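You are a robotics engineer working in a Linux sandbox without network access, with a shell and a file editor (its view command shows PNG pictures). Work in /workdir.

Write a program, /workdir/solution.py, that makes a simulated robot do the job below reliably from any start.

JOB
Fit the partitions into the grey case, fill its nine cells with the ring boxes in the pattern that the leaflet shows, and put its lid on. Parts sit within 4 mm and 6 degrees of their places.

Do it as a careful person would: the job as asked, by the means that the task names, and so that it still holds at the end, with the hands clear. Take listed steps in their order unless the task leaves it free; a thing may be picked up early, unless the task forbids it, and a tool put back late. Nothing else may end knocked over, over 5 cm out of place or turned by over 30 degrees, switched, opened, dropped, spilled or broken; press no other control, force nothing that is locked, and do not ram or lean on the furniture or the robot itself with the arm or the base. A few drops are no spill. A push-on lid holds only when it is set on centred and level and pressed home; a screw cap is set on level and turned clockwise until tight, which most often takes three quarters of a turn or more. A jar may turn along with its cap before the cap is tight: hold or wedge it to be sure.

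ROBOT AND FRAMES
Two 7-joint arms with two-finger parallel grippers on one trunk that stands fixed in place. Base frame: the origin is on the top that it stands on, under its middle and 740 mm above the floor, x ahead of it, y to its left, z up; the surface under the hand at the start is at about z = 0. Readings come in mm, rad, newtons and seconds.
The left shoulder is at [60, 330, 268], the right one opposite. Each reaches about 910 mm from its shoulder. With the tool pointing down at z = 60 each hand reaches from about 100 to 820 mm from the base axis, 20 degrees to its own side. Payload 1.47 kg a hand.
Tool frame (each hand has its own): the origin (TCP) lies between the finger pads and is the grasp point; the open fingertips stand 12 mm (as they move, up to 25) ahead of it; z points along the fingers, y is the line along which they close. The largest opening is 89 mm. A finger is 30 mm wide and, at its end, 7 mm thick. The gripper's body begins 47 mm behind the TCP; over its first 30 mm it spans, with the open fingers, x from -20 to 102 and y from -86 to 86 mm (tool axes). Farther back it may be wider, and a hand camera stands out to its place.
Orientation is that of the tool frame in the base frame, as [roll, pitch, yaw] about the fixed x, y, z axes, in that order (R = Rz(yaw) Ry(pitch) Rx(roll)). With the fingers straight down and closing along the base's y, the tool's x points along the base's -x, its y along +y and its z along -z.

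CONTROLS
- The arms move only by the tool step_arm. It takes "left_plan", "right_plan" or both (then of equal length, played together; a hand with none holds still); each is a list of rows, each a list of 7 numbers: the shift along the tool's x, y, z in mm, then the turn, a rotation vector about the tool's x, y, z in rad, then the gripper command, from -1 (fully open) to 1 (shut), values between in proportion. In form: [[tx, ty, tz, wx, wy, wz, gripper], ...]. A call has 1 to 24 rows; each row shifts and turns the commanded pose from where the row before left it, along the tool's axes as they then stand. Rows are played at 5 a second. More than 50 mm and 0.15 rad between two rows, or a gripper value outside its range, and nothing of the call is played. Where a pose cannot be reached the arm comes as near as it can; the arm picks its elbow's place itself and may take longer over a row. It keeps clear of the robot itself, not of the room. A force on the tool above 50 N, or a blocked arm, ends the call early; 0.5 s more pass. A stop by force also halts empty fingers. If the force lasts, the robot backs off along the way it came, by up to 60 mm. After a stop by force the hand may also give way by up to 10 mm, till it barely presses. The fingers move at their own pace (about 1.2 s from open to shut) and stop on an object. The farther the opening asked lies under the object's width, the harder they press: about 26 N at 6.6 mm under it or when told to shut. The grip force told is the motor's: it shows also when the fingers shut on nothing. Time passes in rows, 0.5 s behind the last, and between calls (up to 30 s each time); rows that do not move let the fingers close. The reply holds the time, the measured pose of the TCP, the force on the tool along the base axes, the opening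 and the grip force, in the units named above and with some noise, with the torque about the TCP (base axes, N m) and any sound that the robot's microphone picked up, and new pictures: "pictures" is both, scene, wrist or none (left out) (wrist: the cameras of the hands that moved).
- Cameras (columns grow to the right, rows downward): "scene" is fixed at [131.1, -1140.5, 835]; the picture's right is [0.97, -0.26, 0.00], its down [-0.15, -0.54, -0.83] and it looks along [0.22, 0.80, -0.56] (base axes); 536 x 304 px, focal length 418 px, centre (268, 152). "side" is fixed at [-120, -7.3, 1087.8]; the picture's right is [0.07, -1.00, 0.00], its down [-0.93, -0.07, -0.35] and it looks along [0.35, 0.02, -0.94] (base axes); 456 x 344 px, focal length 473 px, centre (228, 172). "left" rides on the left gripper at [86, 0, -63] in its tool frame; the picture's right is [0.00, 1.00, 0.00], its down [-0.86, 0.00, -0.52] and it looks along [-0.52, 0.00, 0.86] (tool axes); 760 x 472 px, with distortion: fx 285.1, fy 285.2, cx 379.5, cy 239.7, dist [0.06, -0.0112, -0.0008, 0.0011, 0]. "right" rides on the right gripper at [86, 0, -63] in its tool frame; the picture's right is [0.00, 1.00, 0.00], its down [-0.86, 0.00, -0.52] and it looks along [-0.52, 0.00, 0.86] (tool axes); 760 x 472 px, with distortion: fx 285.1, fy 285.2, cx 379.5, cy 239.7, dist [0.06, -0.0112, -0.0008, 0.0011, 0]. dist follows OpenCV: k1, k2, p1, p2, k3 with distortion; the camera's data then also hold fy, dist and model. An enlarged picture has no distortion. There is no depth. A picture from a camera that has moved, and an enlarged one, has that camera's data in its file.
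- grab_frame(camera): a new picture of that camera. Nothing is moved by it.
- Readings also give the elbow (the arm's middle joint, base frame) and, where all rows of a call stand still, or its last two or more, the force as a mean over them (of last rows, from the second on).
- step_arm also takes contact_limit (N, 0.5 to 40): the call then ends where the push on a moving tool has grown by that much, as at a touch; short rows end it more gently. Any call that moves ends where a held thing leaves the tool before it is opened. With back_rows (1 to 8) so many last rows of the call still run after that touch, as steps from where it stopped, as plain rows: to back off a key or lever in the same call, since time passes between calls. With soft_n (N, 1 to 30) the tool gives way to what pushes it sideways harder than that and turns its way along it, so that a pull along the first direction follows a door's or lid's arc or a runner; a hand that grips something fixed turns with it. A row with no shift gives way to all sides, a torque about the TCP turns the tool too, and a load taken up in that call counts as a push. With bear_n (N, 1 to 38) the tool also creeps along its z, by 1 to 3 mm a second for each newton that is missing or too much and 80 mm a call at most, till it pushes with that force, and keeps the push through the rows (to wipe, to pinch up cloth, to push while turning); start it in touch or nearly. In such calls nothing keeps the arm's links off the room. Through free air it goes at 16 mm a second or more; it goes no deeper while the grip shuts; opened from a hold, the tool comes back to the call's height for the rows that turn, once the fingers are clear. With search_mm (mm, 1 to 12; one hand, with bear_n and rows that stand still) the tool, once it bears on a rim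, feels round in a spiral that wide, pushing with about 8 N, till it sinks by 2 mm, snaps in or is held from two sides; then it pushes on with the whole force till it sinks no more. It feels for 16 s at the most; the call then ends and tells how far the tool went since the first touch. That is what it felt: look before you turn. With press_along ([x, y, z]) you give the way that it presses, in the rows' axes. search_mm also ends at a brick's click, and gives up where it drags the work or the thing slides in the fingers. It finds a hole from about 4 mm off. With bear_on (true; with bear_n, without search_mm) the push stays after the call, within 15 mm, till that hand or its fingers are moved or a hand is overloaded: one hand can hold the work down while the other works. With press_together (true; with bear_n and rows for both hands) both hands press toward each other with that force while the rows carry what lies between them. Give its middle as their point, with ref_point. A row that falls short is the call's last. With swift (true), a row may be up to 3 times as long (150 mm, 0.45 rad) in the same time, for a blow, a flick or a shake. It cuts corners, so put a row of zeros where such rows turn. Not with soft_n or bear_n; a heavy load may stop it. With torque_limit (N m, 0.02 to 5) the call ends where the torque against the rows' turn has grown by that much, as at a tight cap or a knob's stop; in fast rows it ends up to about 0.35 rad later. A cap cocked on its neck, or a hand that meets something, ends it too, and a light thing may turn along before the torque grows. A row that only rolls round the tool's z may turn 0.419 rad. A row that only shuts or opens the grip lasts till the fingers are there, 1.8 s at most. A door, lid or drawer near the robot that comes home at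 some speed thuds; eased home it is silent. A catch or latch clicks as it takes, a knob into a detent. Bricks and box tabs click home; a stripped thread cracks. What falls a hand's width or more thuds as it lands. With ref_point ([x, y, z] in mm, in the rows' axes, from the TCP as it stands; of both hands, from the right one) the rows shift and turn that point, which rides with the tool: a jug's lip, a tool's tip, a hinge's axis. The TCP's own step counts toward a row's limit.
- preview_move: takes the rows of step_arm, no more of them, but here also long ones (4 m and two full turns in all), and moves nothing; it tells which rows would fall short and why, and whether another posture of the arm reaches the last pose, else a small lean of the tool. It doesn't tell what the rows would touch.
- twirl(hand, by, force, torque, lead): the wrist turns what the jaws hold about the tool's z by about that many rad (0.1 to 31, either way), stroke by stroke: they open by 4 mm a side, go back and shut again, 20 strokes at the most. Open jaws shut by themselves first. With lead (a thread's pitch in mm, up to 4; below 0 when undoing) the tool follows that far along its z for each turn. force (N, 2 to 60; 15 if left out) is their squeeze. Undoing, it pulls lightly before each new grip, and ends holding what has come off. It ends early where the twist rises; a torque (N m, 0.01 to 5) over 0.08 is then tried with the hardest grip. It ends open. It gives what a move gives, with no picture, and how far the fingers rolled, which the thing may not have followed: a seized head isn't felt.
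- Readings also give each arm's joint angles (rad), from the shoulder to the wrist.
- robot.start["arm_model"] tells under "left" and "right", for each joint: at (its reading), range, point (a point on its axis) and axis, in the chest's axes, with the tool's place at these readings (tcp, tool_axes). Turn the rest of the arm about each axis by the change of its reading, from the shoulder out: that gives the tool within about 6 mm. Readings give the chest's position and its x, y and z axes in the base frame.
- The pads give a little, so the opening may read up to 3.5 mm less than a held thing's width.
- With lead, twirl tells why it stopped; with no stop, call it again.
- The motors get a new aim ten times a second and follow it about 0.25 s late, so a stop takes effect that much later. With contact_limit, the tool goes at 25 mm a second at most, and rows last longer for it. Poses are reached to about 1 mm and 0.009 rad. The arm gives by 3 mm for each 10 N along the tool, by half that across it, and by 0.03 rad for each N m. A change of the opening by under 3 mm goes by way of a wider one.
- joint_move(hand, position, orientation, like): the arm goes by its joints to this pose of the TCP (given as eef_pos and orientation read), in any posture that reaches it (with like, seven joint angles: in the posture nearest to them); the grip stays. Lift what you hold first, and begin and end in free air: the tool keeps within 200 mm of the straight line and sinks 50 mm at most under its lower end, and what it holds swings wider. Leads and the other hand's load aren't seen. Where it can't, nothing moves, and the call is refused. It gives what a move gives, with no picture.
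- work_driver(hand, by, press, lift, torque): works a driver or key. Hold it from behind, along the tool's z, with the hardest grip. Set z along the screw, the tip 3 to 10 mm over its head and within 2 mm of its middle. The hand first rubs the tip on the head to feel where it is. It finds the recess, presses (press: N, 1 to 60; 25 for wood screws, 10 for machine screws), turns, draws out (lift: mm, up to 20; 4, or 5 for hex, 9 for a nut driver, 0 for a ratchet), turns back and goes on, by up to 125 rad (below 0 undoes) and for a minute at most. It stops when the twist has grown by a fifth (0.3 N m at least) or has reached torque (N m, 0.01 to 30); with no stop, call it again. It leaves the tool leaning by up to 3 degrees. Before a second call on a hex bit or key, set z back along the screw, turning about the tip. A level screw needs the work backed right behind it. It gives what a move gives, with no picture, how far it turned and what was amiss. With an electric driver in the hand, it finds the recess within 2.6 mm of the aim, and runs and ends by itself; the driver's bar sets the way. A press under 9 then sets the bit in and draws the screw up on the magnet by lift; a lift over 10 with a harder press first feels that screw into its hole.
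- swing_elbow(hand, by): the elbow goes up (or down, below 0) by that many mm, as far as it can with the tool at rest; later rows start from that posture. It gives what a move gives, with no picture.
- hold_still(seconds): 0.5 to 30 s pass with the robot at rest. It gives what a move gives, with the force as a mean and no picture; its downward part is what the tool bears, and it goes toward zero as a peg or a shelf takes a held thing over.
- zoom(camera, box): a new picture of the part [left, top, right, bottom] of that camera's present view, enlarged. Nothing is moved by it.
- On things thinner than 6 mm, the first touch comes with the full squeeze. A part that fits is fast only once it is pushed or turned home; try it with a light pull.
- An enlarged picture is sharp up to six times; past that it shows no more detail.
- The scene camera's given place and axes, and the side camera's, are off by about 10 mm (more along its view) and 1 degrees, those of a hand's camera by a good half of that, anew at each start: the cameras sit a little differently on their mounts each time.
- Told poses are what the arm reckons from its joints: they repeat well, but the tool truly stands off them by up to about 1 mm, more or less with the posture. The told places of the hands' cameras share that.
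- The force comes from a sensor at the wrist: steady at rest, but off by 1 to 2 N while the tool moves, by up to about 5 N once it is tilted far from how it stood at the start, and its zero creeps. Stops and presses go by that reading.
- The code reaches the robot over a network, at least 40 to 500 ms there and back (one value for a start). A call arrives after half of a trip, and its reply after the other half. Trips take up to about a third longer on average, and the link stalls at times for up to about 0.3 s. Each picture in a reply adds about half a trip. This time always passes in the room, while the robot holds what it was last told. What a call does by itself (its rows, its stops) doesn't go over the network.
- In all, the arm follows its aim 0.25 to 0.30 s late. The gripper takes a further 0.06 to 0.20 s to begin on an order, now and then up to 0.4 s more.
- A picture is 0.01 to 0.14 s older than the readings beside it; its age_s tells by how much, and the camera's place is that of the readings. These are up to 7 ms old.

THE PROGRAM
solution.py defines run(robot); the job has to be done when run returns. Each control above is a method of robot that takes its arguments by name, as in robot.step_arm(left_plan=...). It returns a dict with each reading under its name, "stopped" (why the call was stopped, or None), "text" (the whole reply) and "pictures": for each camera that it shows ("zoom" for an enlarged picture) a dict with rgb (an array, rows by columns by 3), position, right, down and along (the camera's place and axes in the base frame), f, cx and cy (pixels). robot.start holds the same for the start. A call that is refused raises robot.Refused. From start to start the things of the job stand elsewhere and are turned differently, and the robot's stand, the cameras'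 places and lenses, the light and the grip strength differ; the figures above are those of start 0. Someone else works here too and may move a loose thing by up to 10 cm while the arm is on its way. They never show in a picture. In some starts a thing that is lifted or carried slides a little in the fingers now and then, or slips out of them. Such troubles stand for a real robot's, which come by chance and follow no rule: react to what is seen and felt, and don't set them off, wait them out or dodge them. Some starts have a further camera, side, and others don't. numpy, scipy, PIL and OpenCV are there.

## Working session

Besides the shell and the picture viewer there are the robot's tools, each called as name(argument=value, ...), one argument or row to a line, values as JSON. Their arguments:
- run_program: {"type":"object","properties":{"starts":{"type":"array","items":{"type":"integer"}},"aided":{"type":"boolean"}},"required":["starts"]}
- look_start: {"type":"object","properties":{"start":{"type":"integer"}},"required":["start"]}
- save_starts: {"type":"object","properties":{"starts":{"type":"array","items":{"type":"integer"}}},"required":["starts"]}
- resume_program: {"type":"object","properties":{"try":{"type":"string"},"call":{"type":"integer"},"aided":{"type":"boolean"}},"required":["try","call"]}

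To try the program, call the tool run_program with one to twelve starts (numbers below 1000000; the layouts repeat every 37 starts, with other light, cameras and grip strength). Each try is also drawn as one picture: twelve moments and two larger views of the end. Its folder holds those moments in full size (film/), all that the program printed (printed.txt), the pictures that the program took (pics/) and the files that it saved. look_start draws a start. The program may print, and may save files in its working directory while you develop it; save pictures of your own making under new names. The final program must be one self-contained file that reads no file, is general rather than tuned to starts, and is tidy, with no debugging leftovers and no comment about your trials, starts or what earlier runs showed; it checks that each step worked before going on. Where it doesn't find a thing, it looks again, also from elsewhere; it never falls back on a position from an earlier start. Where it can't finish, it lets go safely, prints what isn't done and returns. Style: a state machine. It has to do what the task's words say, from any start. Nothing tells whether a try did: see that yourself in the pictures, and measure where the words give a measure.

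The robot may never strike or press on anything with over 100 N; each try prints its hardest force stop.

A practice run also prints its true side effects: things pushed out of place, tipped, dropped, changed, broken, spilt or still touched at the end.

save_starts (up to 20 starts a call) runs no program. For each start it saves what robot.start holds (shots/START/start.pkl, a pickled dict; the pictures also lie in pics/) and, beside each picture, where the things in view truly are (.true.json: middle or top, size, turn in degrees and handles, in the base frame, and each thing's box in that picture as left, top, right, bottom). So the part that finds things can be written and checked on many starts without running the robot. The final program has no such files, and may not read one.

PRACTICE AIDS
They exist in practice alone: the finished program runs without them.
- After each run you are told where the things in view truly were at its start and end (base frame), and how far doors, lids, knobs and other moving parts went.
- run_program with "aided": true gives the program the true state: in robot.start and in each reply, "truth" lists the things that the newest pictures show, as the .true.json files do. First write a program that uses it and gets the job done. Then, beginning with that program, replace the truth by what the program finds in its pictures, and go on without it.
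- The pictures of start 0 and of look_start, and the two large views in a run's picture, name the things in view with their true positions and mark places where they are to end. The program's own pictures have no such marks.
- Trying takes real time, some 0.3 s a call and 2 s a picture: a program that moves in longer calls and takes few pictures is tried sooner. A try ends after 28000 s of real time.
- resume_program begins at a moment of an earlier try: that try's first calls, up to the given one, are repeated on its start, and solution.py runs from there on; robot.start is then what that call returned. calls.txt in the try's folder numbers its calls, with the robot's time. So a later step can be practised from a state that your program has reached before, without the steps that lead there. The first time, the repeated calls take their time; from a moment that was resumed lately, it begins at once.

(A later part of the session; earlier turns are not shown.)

```bash
cd /workdir && ./mkfinal.sh && wc -l solution.py src/*.py && cat mkfinal.sh && ls runs | tail -8
```

```text
  2289 solution.py
   120 src/a_geom.py
    94 src/b_kin.py
   182 src/c_room.py
   107 src/d_arm.py
   238 src/e_parts.py
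   155 src/f_plan.py
   153 src/g_view.py
   155 src/h_fit.py
    82 src/i_see.py
    78 src/j_boxes.py
   108 src/k_flat.py
   150 src/k_loose.py
    91 src/l_survey.py
   576 src/m_job.py
  4578 total
#!/bin/bash
cd /workdir; cat src/[a-m]_*.py > solution.py; python -c "import ast;ast.parse(open('solution.py').read())"
044_start20
044_start26
044_start29
044_start30
044_start32
044_start34
045_start12
046_start20
```

```bash
cd /workdir && cat src/a_geom.py src/b_kin.py src/c_room.py src/d_arm.py
```

```text
"""Packs the ring box case: partitions, nine ring boxes, lid."""
import contextlib
import copy
import functools
import itertools
import math

import cv2
import numpy as np
from scipy.optimize import least_squares
from scipy.spatial.transform import Rotation

# Lengths are in mm, angles in rad, places in the base frame unless a name says otherwise.

UP = np.array([0.0, 0.0, 1.0])


# ---------------------------------------------------------------- poses

def rot(vector):
    return cv2.Rodrigues(np.asarray(vector, float).reshape(3, 1))[0]


def rotvec(matrix):
    skew = np.array([matrix[2, 1] - matrix[1, 2], matrix[0, 2] - matrix[2, 0], matrix[1, 0] - matrix[0, 1]]) / 2
    sine, cosine = math.sqrt(skew @ skew), (np.trace(matrix) - 1) / 2
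    if cosine < 0:
        return Rotation.from_matrix(matrix).as_rotvec()
    return skew * (math.atan2(sine, cosine) / sine if sine > 1e-9 else 1.0)


def pose(position=(0, 0, 0), matrix=None):
    result = np.eye(4)
    result[:3, 3] = position
    if matrix is not None:
        result[:3, :3] = matrix
    return result


def flat_pose(x, y, z, yaw):
    return pose((x, y, z), rot((0, 0, yaw)))


def nudge(six):
    """The pose made of a shift and a rotation vector."""
    return pose(six[:3], rot(six[3:6]))


def inverse(p):
    return pose(-p[:3, :3].T @ p[:3, 3], p[:3, :3].T)


def apply(p, points):
    return np.asarray(points, float) @ p[:3, :3].T + p[:3, 3]


def shifted(p, shift):
    return pose(p[:3, 3] + shift, p[:3, :3])


def raised(p, height):
    return shifted(p, UP * height)


def withdrawn(tool_pose, distance):
    """The tool moved along the plane of its pads, as steeply upward as that allows."""
    way = UP - tool_pose[:3, 1] * tool_pose[2, 1]
    return shifted(tool_pose, distance * way / np.linalg.norm(way))


def yaw_of(p):
    return math.atan2(p[1, 0], p[0, 0])


def tilt_of(p):
    return math.acos(min(1.0, max(-1.0, p[2, 2])))


def wrap(angle, period=2 * math.pi):
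    return (angle + period / 2) % period - period / 2


def apart(a, b):
    """Distance and angle between two poses."""
    return np.linalg.norm(a[:3, 3] - b[:3, 3]), np.linalg.norm(rotvec(a[:3, :3].T @ b[:3, :3]))


def toward(a, b, fraction):
    step = inverse(a) @ b
    return a @ pose(step[:3, 3] * fraction, rot(rotvec(step[:3, :3]) * fraction))


def turned_like(place, other):
    """Every part looks the same after half a turn: of its two poses, the one that is nearer to the other pose."""
    return place if place[:3, 0] @ other[:3, 0] >= 0 else place @ flat_pose(0, 0, 0, math.pi)


def levelled(p, z=None):
    return flat_pose(p[0, 3], p[1, 3], p[2, 3] if z is None else z, yaw_of(p))


def camera_pose(picture):
    left, _, right = np.linalg.svd(np.array([picture["right"], picture["down"], picture["along"]], float).T)
    return pose(picture["position"], left @ right)


def tool_down(yaw, lean=0.0):
    """Fingers down; the camera sits on the side opposite to yaw, and lean swings the fingers away from it."""
    return rot((0, 0, yaw)) @ rot((0, -lean, 0)) @ np.diag([-1.0, 1.0, -1.0])


def line_points(a, b, spacing):
    a, b = np.asarray(a, float), np.asarray(b, float)
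    count = max(2, int(round(np.linalg.norm(b - a) / spacing)) + 1)
    return a + np.linspace(0, 1, count)[:, None] * (b - a)


def rectangle(half_x, half_y, z):
    return np.array([[half_x, half_y, z], [-half_x, half_y, z], [-half_x, -half_y, z], [half_x, -half_y, z]], float)


# ---------------------------------------------------------------- arm kinematics

def turns(axis, angles):
    """A stack of rotations about y (axis 1) or z (axis 2)."""
    angles = np.asarray(angles, float)
    i, j = (axis + 1) % 3, (axis + 2) % 3
    result = np.zeros(angles.shape + (3, 3))
    result[..., axis, axis] = 1
    result[..., i, i] = result[..., j, j] = np.cos(angles)
    result[..., j, i] = np.sin(angles)
    result[..., i, j] = -result[..., j, i]
    return result


class Chain:
    """One arm. With all joints at zero it stands upright and its axes run along z, y, z, y, z, y, z."""

    def __init__(self, model, chest):
        frame, points, axes = pose(chest), [], []
        for point, axis, at in zip(model["point"], model["axis"], model["at"]):
            axis = np.array(axis) / np.linalg.norm(axis)
            points.append(apply(frame, point))
            axes.append(frame[:3, :3] @ axis)
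            frame = frame @ pose(point) @ pose(matrix=rot(-axis * at)) @ pose(-np.array(point))
        plane = np.array([1.0, 0.0, 1.0])
        self.sign = np.array([np.sign(axis[2 - i % 2]) for i, axis in enumerate(axes)])
        self.low, self.high = np.array(model["range"]).T
        self.shoulder = points[0]
        self.upper = (points[3] - points[0]) * plane
        self.fore = (points[4] - points[3]) * plane
        self.hand = (apply(frame, model["tcp"]) - points[4]) * plane
        self.mount = np.round(frame[:3, :3] @ np.array(model["tool_axes"]).T)

    def forward(self, joints):
        """Link rotations (n, 7, 3, 3) and the places of elbow, wrist and TCP for a stack of postures."""
        angles = np.atleast_2d(joints) * self.sign
        links = list(itertools.accumulate((turns(2 - i % 2, angles[:, i]) for i in range(7)), np.matmul))
        elbow = self.shoulder + links[2] @ self.upper
        wrist = elbow + links[3] @ self.fore
        return np.stack(links, 1), elbow, wrist, wrist + links[5] @ self.hand

    def tool(self, joints):
        links, _, _, tcp = self.forward(joints)
        return pose(tcp[0], links[0, 6] @ self.mount)

    def postures(self, target, margin=0.04):
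        """All postures that reach the pose, sampled along the last joint."""
        last = np.arange(self.low[6], self.high[6], 0.025)
        sixth = target[:3, :3] @ self.mount.T @ turns(2, -last)
        span = target[:3, 3] - sixth @ self.hand - self.shoulder
        length = np.linalg.norm(span, axis=1)
        along, hinge = span / length[:, None], sixth[:, :, 1]
        a, b = np.linalg.norm(self.upper), np.linalg.norm(self.fore)
        found = []
        with np.errstate(invalid="ignore", divide="ignore"):
            bend = (np.arccos((length ** 2 - a * a - b * b) / (2 * a * b))
                    + math.atan2(self.upper[0], self.upper[2]) - math.atan2(self.fore[0], self.fore[2]))
            inner = self.upper + turns(1, bend) @ self.fore
            slant = np.arctan2(inner[:, 0], inner[:, 2])
            overlap = (hinge * along).sum(1)
            size = np.sqrt(1 - overlap ** 2)
            first = (hinge - overlap[:, None] * along) / size[:, None]
            swivel = np.arccos(-overlap / (size * np.tan(bend - slant)))
            for side in (1, -1):
                across = np.cos(swivel)[:, None] * first + side * np.sin(swivel)[:, None] * np.cross(along, first)
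                third = np.stack([across, np.cross(along, across), along], 2) @ turns(1, -slant)
                rest = (third @ turns(1, bend)).transpose(0, 2, 1) @ sixth
                for lean in (1, -1):
                    found.append(np.stack([
                        np.arctan2(lean * third[:, 1, 2], lean * third[:, 0, 2]), lean * np.arccos(third[:, 2, 2]),
                        np.arctan2(lean * third[:, 2, 1], -lean * third[:, 2, 0]), bend,
                        np.arctan2(-rest[:, 0, 1], rest[:, 1, 1]), np.arctan2(-rest[:, 2, 0], rest[:, 2, 2]),
                        last], 1) * self.sign)
            found = np.concatenate(found)
            return found[((found > self.low + margin) & (found < self.high - margin)).all(1)]

    def follow(self, joints, target):
        """The posture that small joint steps lead to on the way to a nearby pose; None if it is out of reach."""
        joints = np.array(joints, float)
        for _ in range(40):
            links, elbow, wrist, tcp = (part[0] for part in self.forward(joints))
            error = np.r_[(target[:3, 3] - tcp) / 300, rotvec(target[:3, :3] @ (links[6] @ self.mount).T)]
            size = np.linalg.norm(error)
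            if size < 2e-4:
                return joints
            axes = np.array([links[i][:, 2 - i % 2] for i in range(7)]) * self.sign[:, None]
            levers = tcp - np.array([self.shoulder] * 3 + [elbow, wrist, wrist, tcp])
            jacobian = np.hstack([np.cross(axes, levers) / 300, axes]).T
            joints += jacobian.T @ np.linalg.solve(jacobian @ jacobian.T + 1e-4 * np.eye(6), error * min(1, 0.12 / size))
            if (joints < self.low).any() or (joints > self.high).any():
                break
        return None


# ---------------------------------------------------------------- clearance

MAX_OPENING = 88.8
# link, joint that it is measured from (shoulder, elbow, wrist), x, y, z, radius; the left arm is the mirror image
ARM_BALLS = np.array([
    (0, 0, 0, 0, -262, 62), (0, 0, 0, 0, -200, 48), (0, 0, 0, 0, -150, 48), (0, 0, 0, 0, -100, 48),
    (0, 0, 0, 0, -50, 48), (0, 0, 0, 0, 0, 52), (1, 0, 0, 70, 0, 54), (1, 0, 0, 65, 95, 54), (1, 0, 0, 0, 110, 50),
    (1, 0, 0, 0, 180, 48), (2, 1, -52, 0, -50, 48), (2, 1, 0, 0, 0, 52), (3, 1, 0, -70, 0, 52),
    (3, 1, -72, -65, 65, 52), (3, 1, -77, 0, 75, 50), (3, 1, -77, 0, 160, 45), (4, 2, 0, -20, -130, 40),
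    (4, 2, 0, -55, -75, 38), (4, 2, 0, -62, 0, 44), (5, 2, 0, 0, 0, 52), (5, 2, -76, 0, -15, 44),
    (5, 2, -76, 0, 35, 42), (5, 2, -76, 0, 85, 42)], float)
FOOT, FAR_LINKS = slice(0, 7), slice(16, None)
POST_BALLS = np.array([(0, 0, 25, 52), (25, 0, 90, 38), (-45, 0, 90, 48), (-120, 0, 810, 80)]
                      + [(*p, 32) for p in line_points((-40, 0, 130), (-150, 0, 720), 50)], float)


def tip_reach(opening):
    """How far the fingertips stand ahead of the TCP."""
    return float(np.interp(opening, (0, 22, 40, 53, 67, 89), (24.6, 25.0, 24.0, 22.3, 19.4, 14.5)))


def tool_balls(opening):
    """Fingers, gripper and camera as balls (x, y, z, radius) in the tool frame."""
    y, z = opening / 2, tip_reach(opening)
    finger = [(x, y + dy, z - dz, 1) for x in (-14, -5, 5, 14) for dy, dz in ((1, 1), (6, 1), (1, 11), (13, 8.7))]
    finger += [(x, y + 7, z - dz, 7) for x in (-8, 8) for dz in (24, 36)]
    finger += [(0, y + 11, z - 46, 14), (0, y + 26, z - 61, 17), (0, y / 2 + 30, -75, 20), (0, 18, -105, 36)]
    finger = np.array(finger, float)
    rest = [(0, 0, -140, 42), (86, 0, -71, 25), (70, 0, -105, 18), (48, 0, -130, 18)]
    return np.vstack([finger, finger * (1, -1, 1, 1), rest])


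def hull_balls(opening):
    """The rougher shape by which the robot keeps the tool clear of itself."""
    side = np.array([(0, opening / 2, 12, 18), (0, opening / 2 + 6, -20, 20), (0, 62, -58, 26), (0, 42, -100, 40)], float)
    return np.vstack([side, side * (1, -1, 1, 1), [(0, 0, -140, 44), (86, 0, -71, 28), (55, 0, -115, 25)]])


def moved_balls(p, balls):
    return np.column_stack([apply(p, balls[:, :3]), balls[:, 3]])


def block_balls(half):
    """Points over the faces of a block, as balls of no size."""
    grid = np.array(list(itertools.product(*(np.linspace(-h, h, 2 + int(h / 16)) for h in half))))
    return np.column_stack([grid, np.zeros(len(grid))])


def ball_gap(balls, others):
    """Least gap between each set of balls in a stack and the other balls."""
    a, b = balls[..., :3], others[..., :3]
    square = (a * a).sum(-1)[..., :, None] + (b * b).sum(-1)[..., None, :] - 2 * a @ np.swapaxes(b, -1, -2)
    return ((np.sqrt(np.abs(square)) - others[..., None, :, 3]).min(-1) - balls[..., 3]).min(-1)


def block_gap(balls, blocks):
    """Least gap between each set of balls in a stack and the blocks, given as (pose, half sizes)."""
    least = np.full(balls.shape[:-2], 1000.0)
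    flat = balls.reshape(-1, 4).T.copy()
    for place, half in blocks:
        outside = np.abs(place[:3, :3].T @ (flat[:3] - place[:3, 3:])) - half[:, None]
        distance = np.sqrt((np.maximum(outside, 0) ** 2).sum(0)) + np.minimum(outside.max(0), 0)
        least = np.minimum(least, (distance - flat[3]).reshape(balls.shape[:-1]).min(-1))
    return least


def arm_balls(chain, joints):
    """The balls of the links and the poses of the tool for a stack of postures."""
    links, elbow, wrist, tcp = chain.forward(joints)
    origins = np.stack([np.broadcast_to(chain.shoulder, elbow.shape), elbow, wrist], 1)
    local = ARM_BALLS[:, 2:5] * (1, chain.sign[0], 1)
    centres = origins[:, ARM_BALLS[:, 1].astype(int)] + np.einsum(
        "nkij,kj->nki", links[:, ARM_BALLS[:, 0].astype(int)], local)
    radii = np.broadcast_to(ARM_BALLS[:, 5:], centres.shape[:2] + (1,))
    return np.concatenate([centres, radii], 2), links[:, 6] @ chain.mount, tcp


def all_balls(chain, joints, tool):
    """The balls of the links and those of the tool for a stack of postures."""
    links, turn, tcp = arm_balls(chain, joints)
    centres = tcp[:, None] + tool[:, :3] @ turn.transpose(0, 2, 1)
    return links, np.concatenate([centres, np.broadcast_to(tool[:, 3:], centres.shape[:2] + (1,))], 2)


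class Space:
    """The room that one arm has: walls, the rest of the robot, leaflet stands and low things."""

    # from the walls, the table top, the post, the arms; links and tool from the stands; tool from low things
    MARGINS = np.array([32.0, 130.0, 5.0, 26.0, 25.0, 25.0, 10.0])

    def __init__(self, chain, opening, load, walls, stands, things, other_arm):
        self.chain, self.walls, self.stands, self.things, self.other_arm = chain, walls, stands, things, other_arm
        rough = np.vstack([hull_balls(opening), load[::3]])
        self.tool, self.rough = np.vstack([rough, tool_balls(opening), load]), len(rough)

    def slack(self, joints, arm_only=False):
        """By how much each posture is clear beyond each margin."""
        links, tool = all_balls(self.chain, joints, self.tool[:self.rough] if arm_only else self.tool)
        moving, rough, fine = links[:, FOOT.stop - 1:], tool[:, :self.rough], tool[:, self.rough:]
        both = np.concatenate([moving, rough], 1)
        arms = np.min([ball_gap(np.concatenate([links[:, FAR_LINKS], rough], 1), links[:, FOOT]),
                       ball_gap(rough, links[:, 7:18]) + 16, ball_gap(both, self.other_arm)], 0)
        gaps = [block_gap(both, self.walls), moving[:, :, 2].min(1), ball_gap(both, POST_BALLS), arms,
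                block_gap(moving, self.stands)]
        if not arm_only:
            gaps += [block_gap(fine, self.stands), block_gap(fine, self.things)]
        return np.column_stack(gaps) - self.MARGINS[:len(gaps)]

    def crowding(self, joints):
        """The cost of each posture for coming near something. The robot guards itself, so that margin may be cut."""
        slack = self.slack(joints, arm_only=True)
        return np.where((slack > (0, 0, 0, -22, 0)).all(1), 2.0 * np.exp(-np.maximum(slack.min(1), -22) / 12), np.inf)

    def best_postures(self, target, near=None, count=3):
        """A few clear postures for the pose, unlike each other, as (cost, joints), the best first."""
        found = self.chain.postures(target)[::2]
        if not len(found):
            return []
        to_limit = np.minimum(found - self.chain.low, self.chain.high - found)
        cost = ((600 - self.chain.forward(found)[1][:, 2]) / 300 + 0.25 * found[:, 2] ** 2 + 0.25 * found[:, 4] ** 2
                + 1.5 * np.exp(-to_limit / 0.2).sum(1) + 3.0 * np.exp(-np.abs(found[:, 5]) / 0.2)
                + 1.5 * np.exp(-(found[:, 3] - 0.4) / 0.25))
        if near is not None:
            cost += 0.15 * np.abs(found - near).sum(1)
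        keep = cost < cost.min() + 3.5
        found, cost = found[keep], cost[keep] + self.crowding(found[keep])
        best = []
        while len(best) < count and np.isfinite(cost.min()):
            best.append((cost.min(), found[cost.argmin()]))
            cost[np.abs(found - best[-1][1]).max(1) < 0.6] = np.inf
        return best

    def passable(self, way, floor):
        for a, b in zip(way, way[1:]):
            between = line_points(a, b, 0.04)
            if (self.slack(between[::6]) < floor).any() or (self.slack(between) < floor).any():
                return False
        return True

    def route(self, start, goal, retry=0):
        """Postures to go through, by straight joint moves; None if no way is found. Each retry gives another way."""
        floor = np.minimum(0.0, self.slack(np.array([start, goal])).min(0) - 2)
        ends = [(start, goal)]
        for height in (0, 25, 60, 130, 220):
            if height:
                lifted = [self.chain.follow(q, raised(self.chain.tool(q), height)) for q in (start, goal)]
                ends.append(tuple(old if new is None else new for old, new in zip(ends[-1], lifted)))
            a, b = ends[-1]
            low = [self.chain.tool(q)[2, 3] for q in (a, b)]
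            middle = self.chain.tool((a + b) / 2)
            bowed = self.chain.follow((a + b) / 2, raised(middle, max(0.0, max(low) - middle[2, 3])))
            for way in ([start, a, b, goal], [start, a, bowed, b, goal]):
                if retry < 2 and height >= 100 * retry and all(q is not None for q in way) and self.passable(way, floor):
                    return way[1:]
        trees = [[[end[0], lifted] for lifted in end if self.passable([end[0], lifted], floor)] for end in zip(*ends)]
        way = self.wander(trees, floor, np.random.default_rng(retry))
        return None if way is None else self.shortened(way, floor)[1:]

    def wander(self, trees, floor, dice):
        """Grows the lists of clear ways that lead out from both ends, ever more widely, till two of them meet."""
        start, goal = (tree[0][0] for tree in trees)
        for attempt in range(900):
            grown, other = trees[attempt % 2], trees[1 - attempt % 2]
            target = start + (goal - start) * dice.random() + dice.normal(0, 0.25 + min(1.2, attempt / 150), 7)
            target = np.clip(target, self.chain.low + 0.1, self.chain.high - 0.1)
            way = min(grown, key=lambda way: math.dist(way[-1], target))
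            target = way[-1] + (target - way[-1]) * min(1.0, 1.2 / math.dist(way[-1], target))
            if self.slack(target[None]).min() > 5 and self.passable([way[-1], target], floor):
                grown.append(way + [target])
                rest = min(other, key=lambda way: math.dist(way[-1], target))
                if self.passable([target, rest[-1]], floor):
                    return (grown[-1] + rest[::-1])[::1 - 2 * (attempt % 2)]
        return None

    def shortened(self, way, floor):
        """The way without the postures that can be skipped; the lifted ones at its ends stay."""
        short, last = way[:2], 1
        while last < len(way) - 2:
            last = next(i for i in range(len(way) - 2, last, -1) if i == last + 1 or self.passable([way[last], way[i]], floor))
            short.append(way[last])
        return short + way[-1:]

# ---------------------------------------------------------------- moving

class Trouble(Exception):
    """A step did not work; the state that tried it may look again and retry."""


class NoWay(Trouble):
    """An arm can't get to where it was sent; it still stands in free air."""


class Arm:
    """One arm with its gripper: keeps the newest readings and plays moves."""

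    def __init__(self, robot, name, readings):
        self.robot, self.name, self.readings = robot, name, readings
        self.chain = Chain(robot.start["arm_model"][name], robot.start["chest position"])
        self.opening = MAX_OPENING
        self.load = np.zeros((0, 4))
        self.mount = inverse(self.pose) @ camera_pose(robot.start["pictures"][name])
        self.mount_error = np.zeros(6)
        self.calibrated = False
        self.gains = None
        self.case = None  # where this arm's camera found the case
        self.parking = None
        self.aim = self.pose

    def reading(self, key):
        return np.array(self.readings[f"{self.name}_{key}"], float)

    @property
    def pose(self):
        return pose(self.reading("eef_pos"), Rotation.from_euler("xyz", self.reading("orientation")).as_matrix())

    @property
    def joints(self):
        return self.reading("joint angles")

    @property
    def width(self):
        return float(self.reading("grip_width"))

    def choose_parking(self, walls):
        """High over its own side, with the shoulder's bulge turned to the back; it leans away from a near wall."""
        side = self.chain.sign[0]
        for lean in (-0.1, 0.12, 0.22):
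            self.parking = np.array([1.45 * side, lean, -1.45 * side, 1.25, 0.0, 1.9, -1.6 * side]) * self.chain.sign
            if block_gap(arm_balls(self.chain, self.parking)[0], walls)[0] > 50:
                break

    def note(self, reply):
        self.readings.update(reply)
        return reply

    def plan(self, rows):
        command = float(np.clip(1 - 2 * self.opening / MAX_OPENING, -1, 1))
        return {f"{self.name}_plan": [[float(value) for value in row] + [command] for row in rows]}

    def play(self, rows, **options):
        return self.note(self.robot.step_arm(**self.plan(rows), **options))

    def may_reach(self, target):
        """Whether the robot's guard against meeting itself allows the pose in some posture."""
        step = inverse(self.pose) @ target
        reply = self.robot.preview_move(**self.plan([np.r_[step[:3, 3], rotvec(step[:3, :3])]]))
        return "no clear posture" not in reply["text"]

    def rows_through(self, targets, step):
        rows = []
        for start, end in zip([self.aim, *targets], targets):
            turn, shift = rotvec(start[:3, :3].T @ end[:3, :3]), end[:3, 3] - start[:3, 3]
            count = math.ceil(max(1, np.linalg.norm(shift) / step, np.linalg.norm(turn) / min(0.1, step / 150)))
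            rows += [np.r_[(start[:3, :3] @ rot(turn * i / count)).T @ shift / count, turn / count] for i in range(count)]
        return rows

    def glide(self, *targets, step=20.0, **options):
        """Goes straight from pose to pose; tells whether it got to the last one."""
        rows = self.rows_through(targets, step)
        for first in range(0, len(rows), 24):
            if self.play(rows[first:first + 24], **options)["stopped"]:
                self.aim = self.pose
                return False
        distance, angle = apart(self.pose, targets[-1])
        arrived = distance < 3 and angle < 0.03
        self.aim = targets[-1] if arrived else self.pose
        return arrived

    def grip(self, opening):
        self.opening = opening
        self.play([np.zeros(6)])

    def joint_move(self, joints):
        target = self.chain.tool(joints)
        reply = self.note(self.robot.joint_move(
            hand=self.name, position=target[:3, 3].tolist(), like=np.asarray(joints).tolist(),
            orientation=Rotation.from_matrix(target[:3, :3]).as_euler("xyz").tolist()))
        self.aim = self.pose if reply["stopped"] else target
        return not reply["stopped"]

    def legs(self, start, goal):
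        """Splits a joint move until the tool keeps near the straight line between the ends of each part."""
        path = self.chain.forward(start + np.linspace(0, 1, 9)[:, None] * (goal - start))[3]
        stray = np.linalg.norm(path - (path[0] + np.linspace(0, 1, 9)[:, None] * (path[-1] - path[0])), axis=1)
        if stray.max() < 120 and path[:, 2].min() > min(path[0, 2], path[-1, 2]) - 30:
            return [goal] if np.abs(goal - start).max() > 0.004 else []
        return self.legs(start, (start + goal) / 2) + self.legs((start + goal) / 2, goal)
```

run_program(
  starts=[1001,1002,1003,1004],
)

```text
start 1001: the program ran to its end; ended at 493 s after 288 calls; force stops 0; side effects: none; picture: runs/047_start1001/film.png
truly, at the start (base frame, mm): long partition middle [229.0, -365.0, 17.0], turned -90.0 degrees; short partition middle [297.0, -365.0, 17.0], turned -90.0 degrees; long partition middle [263.0, -365.0, 17.0], turned -90.0 degrees; short partition middle [331.0, -365.0, 17.0], turned -90.0 degrees; red ring box middle [229.0, 102.0, 20.0], turned -167.0 degrees; green ring box middle [146.0, 170.0, 20.0], turned -140.0 degrees; blue ring box middle [393.0, 115.0, 20.0], turned -63.0 degrees; cream ring box middle [351.0, 280.0, 20.0], turned -172.0 degrees; yellow ring box middle [277.0, 210.0, 20.0], turned -176.0 degrees; cream ring box middle [377.0, 196.0, 20.0], turned 0.0 degrees; blue ring box middle [216.0, -6.0, 20.0], turned 93.0 degrees; green ring box middle [207.0, -120.0, 20.0], turned 10.0 degrees; red ring box middle [472.0, 146.0, 20.0], turned -8.0 degrees; window lid middle [570.0, -385.0, 24.0], turned -26.0 degrees; trade case middle [365.0, -110.0, 13.0], turned -90.0 degrees; case leaflet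 middle [625.0, -23.0, 133.0], turned -90.0 degrees
truly, at the end (base frame, mm): long partition middle [337.0, -111.0, 14.0], turned -90.0 degrees; short partition middle [365.0, -145.0, 14.0], turned 0.0 degrees; long partition middle [393.0, -111.0, 14.0], turned -90.0 degrees; short partition middle [365.0, -77.0, 14.0], turned 0.0 degrees; red ring box middle [422.0, -179.0, 23.0], turned 90.0 degrees; green ring box middle [422.0, -110.0, 23.0], turned 90.0 degrees; blue ring box middle [423.0, -43.0, 23.0], turned -90.0 degrees; cream ring box middle [366.0, -180.0, 23.0], turned 90.0 degrees; yellow ring box middle [367.0, -111.0, 23.0], turned 90.0 degrees; cream ring box middle [367.0, -44.0, 23.0], turned -90.0 degrees; blue ring box middle [310.0, -178.0, 23.0], turned 90.0 degrees; green ring box middle [310.0, -110.0, 23.0], turned 90.0 degrees; red ring box middle [310.0, -42.0, 23.0], turned -90.0 degrees; window lid middle [366.0, -111.0, 41.0], turned 90.0 degrees
reach: the cream ring box is no longer between the fingers
approach: the cream ring box is not where it was
The case is packed and its lid is on.

start 1002: the program ran to its end; ended at 582 s after 293 calls; force stops 0; side effects: none; picture: runs/047_start1002/film.png
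truly, at the start (base frame, mm): long partition middle [179.0, -265.0, 17.0], turned -90.0 degrees; short partition middle [247.0, -265.0, 17.0], turned -90.0 degrees; long partition middle [213.0, -265.0, 17.0], turned -90.0 degrees; short partition middle [281.0, -265.0, 17.0], turned -90.0 degrees; red ring box middle [123.0, 202.0, 20.0], turned -53.0 degrees; green ring box middle [306.0, 423.0, 20.0], turned -57.0 degrees; blue ring box middle [79.0, -116.0, 20.0], turned -24.0 degrees; cream ring box middle [224.0, 207.0, 20.0], turned 80.0 degrees; yellow ring box middle [153.0, -32.0, 20.0], turned -112.0 degrees; cream ring box middle [145.0, 52.0, 20.0], turned -146.0 degrees; blue ring box middle [266.0, 285.0, 20.0], turned 15.0 degrees; green ring box middle [342.0, 220.0, 20.0], turned 81.0 degrees; red ring box middle [364.0, 314.0, 20.0], turned 70.0 degrees; window lid middle [534.0, -289.0, 24.0], turned -73.0 degrees; case leaflet middle [538.0, 95.0, 133.0], turned -90.0 degrees; thumb nut middle [192.0, -670.0, 8.0], turned 90.0 degrees
truly, at the end (base frame, mm): long partition middle [287.0, -9.0, 14.0], turned -90.0 degrees; short partition middle [315.0, -43.0, 14.0], turned 0.0 degrees; long partition middle [343.0, -9.0, 14.0], turned -90.0 degrees; short partition middle [315.0, 25.0, 14.0], turned 0.0 degrees; red ring box middle [259.0, 60.0, 23.0], turned -90.0 degrees; green ring box middle [259.0, -11.0, 23.0], turned -90.0 degrees; blue ring box middle [371.0, 61.0, 23.0], turned 90.0 degrees; cream ring box middle [314.0, -78.0, 23.0], turned 90.0 degrees; yellow ring box middle [316.0, -8.0, 23.0], turned -90.0 degrees; cream ring box middle [315.0, 60.0, 23.0], turned -90.0 degrees; blue ring box middle [257.0, -77.0, 23.0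], turned 90.0 degrees; green ring box middle [371.0, -11.0, 23.0], turned 90.0 degrees; red ring box middle [372.0, -78.0, 23.0], turned 90.0 degrees; window lid middle [315.0, -8.0, 41.0], turned -90.0 degrees
verify: the long partition does not sit right
The case is packed and its lid is on.

start 1003: the program ran to its end; ended at 506 s after 291 calls; force stops 0; side effects: none; picture: runs/047_start1003/film.png
truly, at the start (base frame, mm): long partition middle [229.0, -315.0, 17.0], turned -90.0 degrees; short partition middle [297.0, -315.0, 17.0], turned -90.0 degrees; long partition middle [263.0, -315.0, 17.0], turned -90.0 degrees; short partition middle [331.0, -315.0, 17.0], turned -90.0 degrees; red ring box middle [591.0, 320.0, 20.0], turned -23.0 degrees; green ring box middle [377.0, 229.0, 20.0], turned -56.0 degrees; blue ring box middle [171.0, 319.0, 20.0], turned 69.0 degrees; cream ring box middle [468.0, 209.0, 20.0], turned -144.0 degrees; yellow ring box middle [477.0, 122.0, 20.0], turned -94.0 degrees; cream ring box middle [171.0, 73.0, 20.0], turned -121.0 degrees; blue ring box middle [189.0, -62.0, 20.0], turned -28.0 degrees; green ring box middle [361.0, 129.0, 20.0], turned 31.0 degrees; red ring box middle [231.0, 168.0, 20.0], turned 94.0 degrees; window lid middle [521.0, -383.0, 24.0], turned -175.0 degrees; case leaflet middle [625.0, 7.0, 133.0], turned -90.0 degrees; trade case middle [365.0, -60.0, 13.0], turned -90.0 degrees
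truly, at the end (base frame, mm): long partition middle [337.0, -59.0, 14.0], turned -90.0 degrees; short partition middle [364.0, -25.0, 14.0], turned 0.0 degrees; long partition middle [393.0, -60.0, 14.0], turned -90.0 degrees; short partition middle [364.0, -94.0, 14.0], turned 0.0 degrees; red ring box middle [311.0, 9.0, 23.0], turned -90.0 degrees; green ring box middle [310.0, -60.0, 23.0], turned -90.0 degrees; blue ring box middle [309.0, -125.0, 23.0], turned 90.0 degrees; cream ring box middle [366.0, -127.0, 23.0], turned -90.0 degrees; yellow ring box middle [365.0, -58.0, 23.0], turned -90.0 degrees; cream ring box middle [363.0, 8.0, 23.0], turned -90.0 degrees; blue ring box middle [422.0, 9.0, 23.0], turned -90.0 degrees; green ring box middle [422.0, -58.0, 23.0], turned -90.0 degrees; red ring box middle [422.0, -127.0, 23.0], turned 90.0 degrees; window lid middle [363.0, -60.0, 41.0], turned -90.0 degrees
search: no way was found for the left arm
reach: the blue ring box is no longer between the fingers
approach: the blue ring box is not where it was
The case is packed and its lid is on.

start 1004: the program ran to its end; ended at 462 s after 242 calls; force stops 0; side effects: none; picture: runs/047_start1004/film.png
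truly, at the start (base frame, mm): long partition middle [229.0, -365.0, 17.0], turned -90.0 degrees; short partition middle [297.0, -365.0, 17.0], turned -90.0 degrees; long partition middle [263.0, -365.0, 17.0], turned -90.0 degrees; short partition middle [331.0, -365.0, 17.0], turned -90.0 degrees; red ring box middle [201.0, 241.0, 20.0], turned -93.0 degrees; green ring box middle [234.0, 115.0, 20.0], turned -9.0 degrees; blue ring box middle [459.0, 225.0, 20.0], turned 173.0 degrees; cream ring box middle [340.0, 268.0, 20.0], turned -160.0 degrees; yellow ring box middle [341.0, 169.0, 20.0], turned -159.0 degrees; cream ring box middle [431.0, 54.0, 20.0], turned 102.0 degrees; blue ring box middle [120.0, -54.0, 20.0], turned -171.0 degrees; green ring box middle [193.0, -3.0, 20.0], turned 80.0 degrees; red ring box middle [326.0, 88.0, 20.0], turned -152.0 degrees; window lid middle [482.0, -386.0, 24.0], turned -179.0 degrees; case leaflet middle [627.0, 39.0, 133.0], turned -91.0 degrees; trade case middle [365.0, -110.0, 13.0], turned -90.0 degrees
truly, at the end (base frame, mm): long partition middle [337.0, -110.0, 14.0], turned -90.0 degrees; short partition middle [365.0, -145.0, 14.0], turned 0.0 degrees; long partition middle [393.0, -110.0, 14.0], turned -90.0 degrees; short partition middle [365.0, -77.0, 14.0], turned 0.0 degrees; red ring box middle [310.0, -41.0, 23.0], turned -90.0 degrees; green ring box middle [422.0, -112.0, 23.0], turned -90.0 degrees; blue ring box middle [422.0, -42.0, 23.0], turned 90.0 degrees; cream ring box middle [366.0, -179.0, 23.0], turned 90.0 degrees; yellow ring box middle [366.0, -112.0, 23.0], turned -90.0 degrees; cream ring box middle [367.0, -43.0, 23.0], turned 90.0 degrees; blue ring box middle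 [309.0, -179.0, 23.0], turned 90.0 degrees; green ring box middle [310.0, -109.0, 23.0], turned 90.0 degrees; red ring box middle [422.0, -178.0, 23.0], turned 90.0 degrees; window lid middle [366.0, -112.0, 41.0], turned -90.0 degrees
The case is packed and its lid is on.
```

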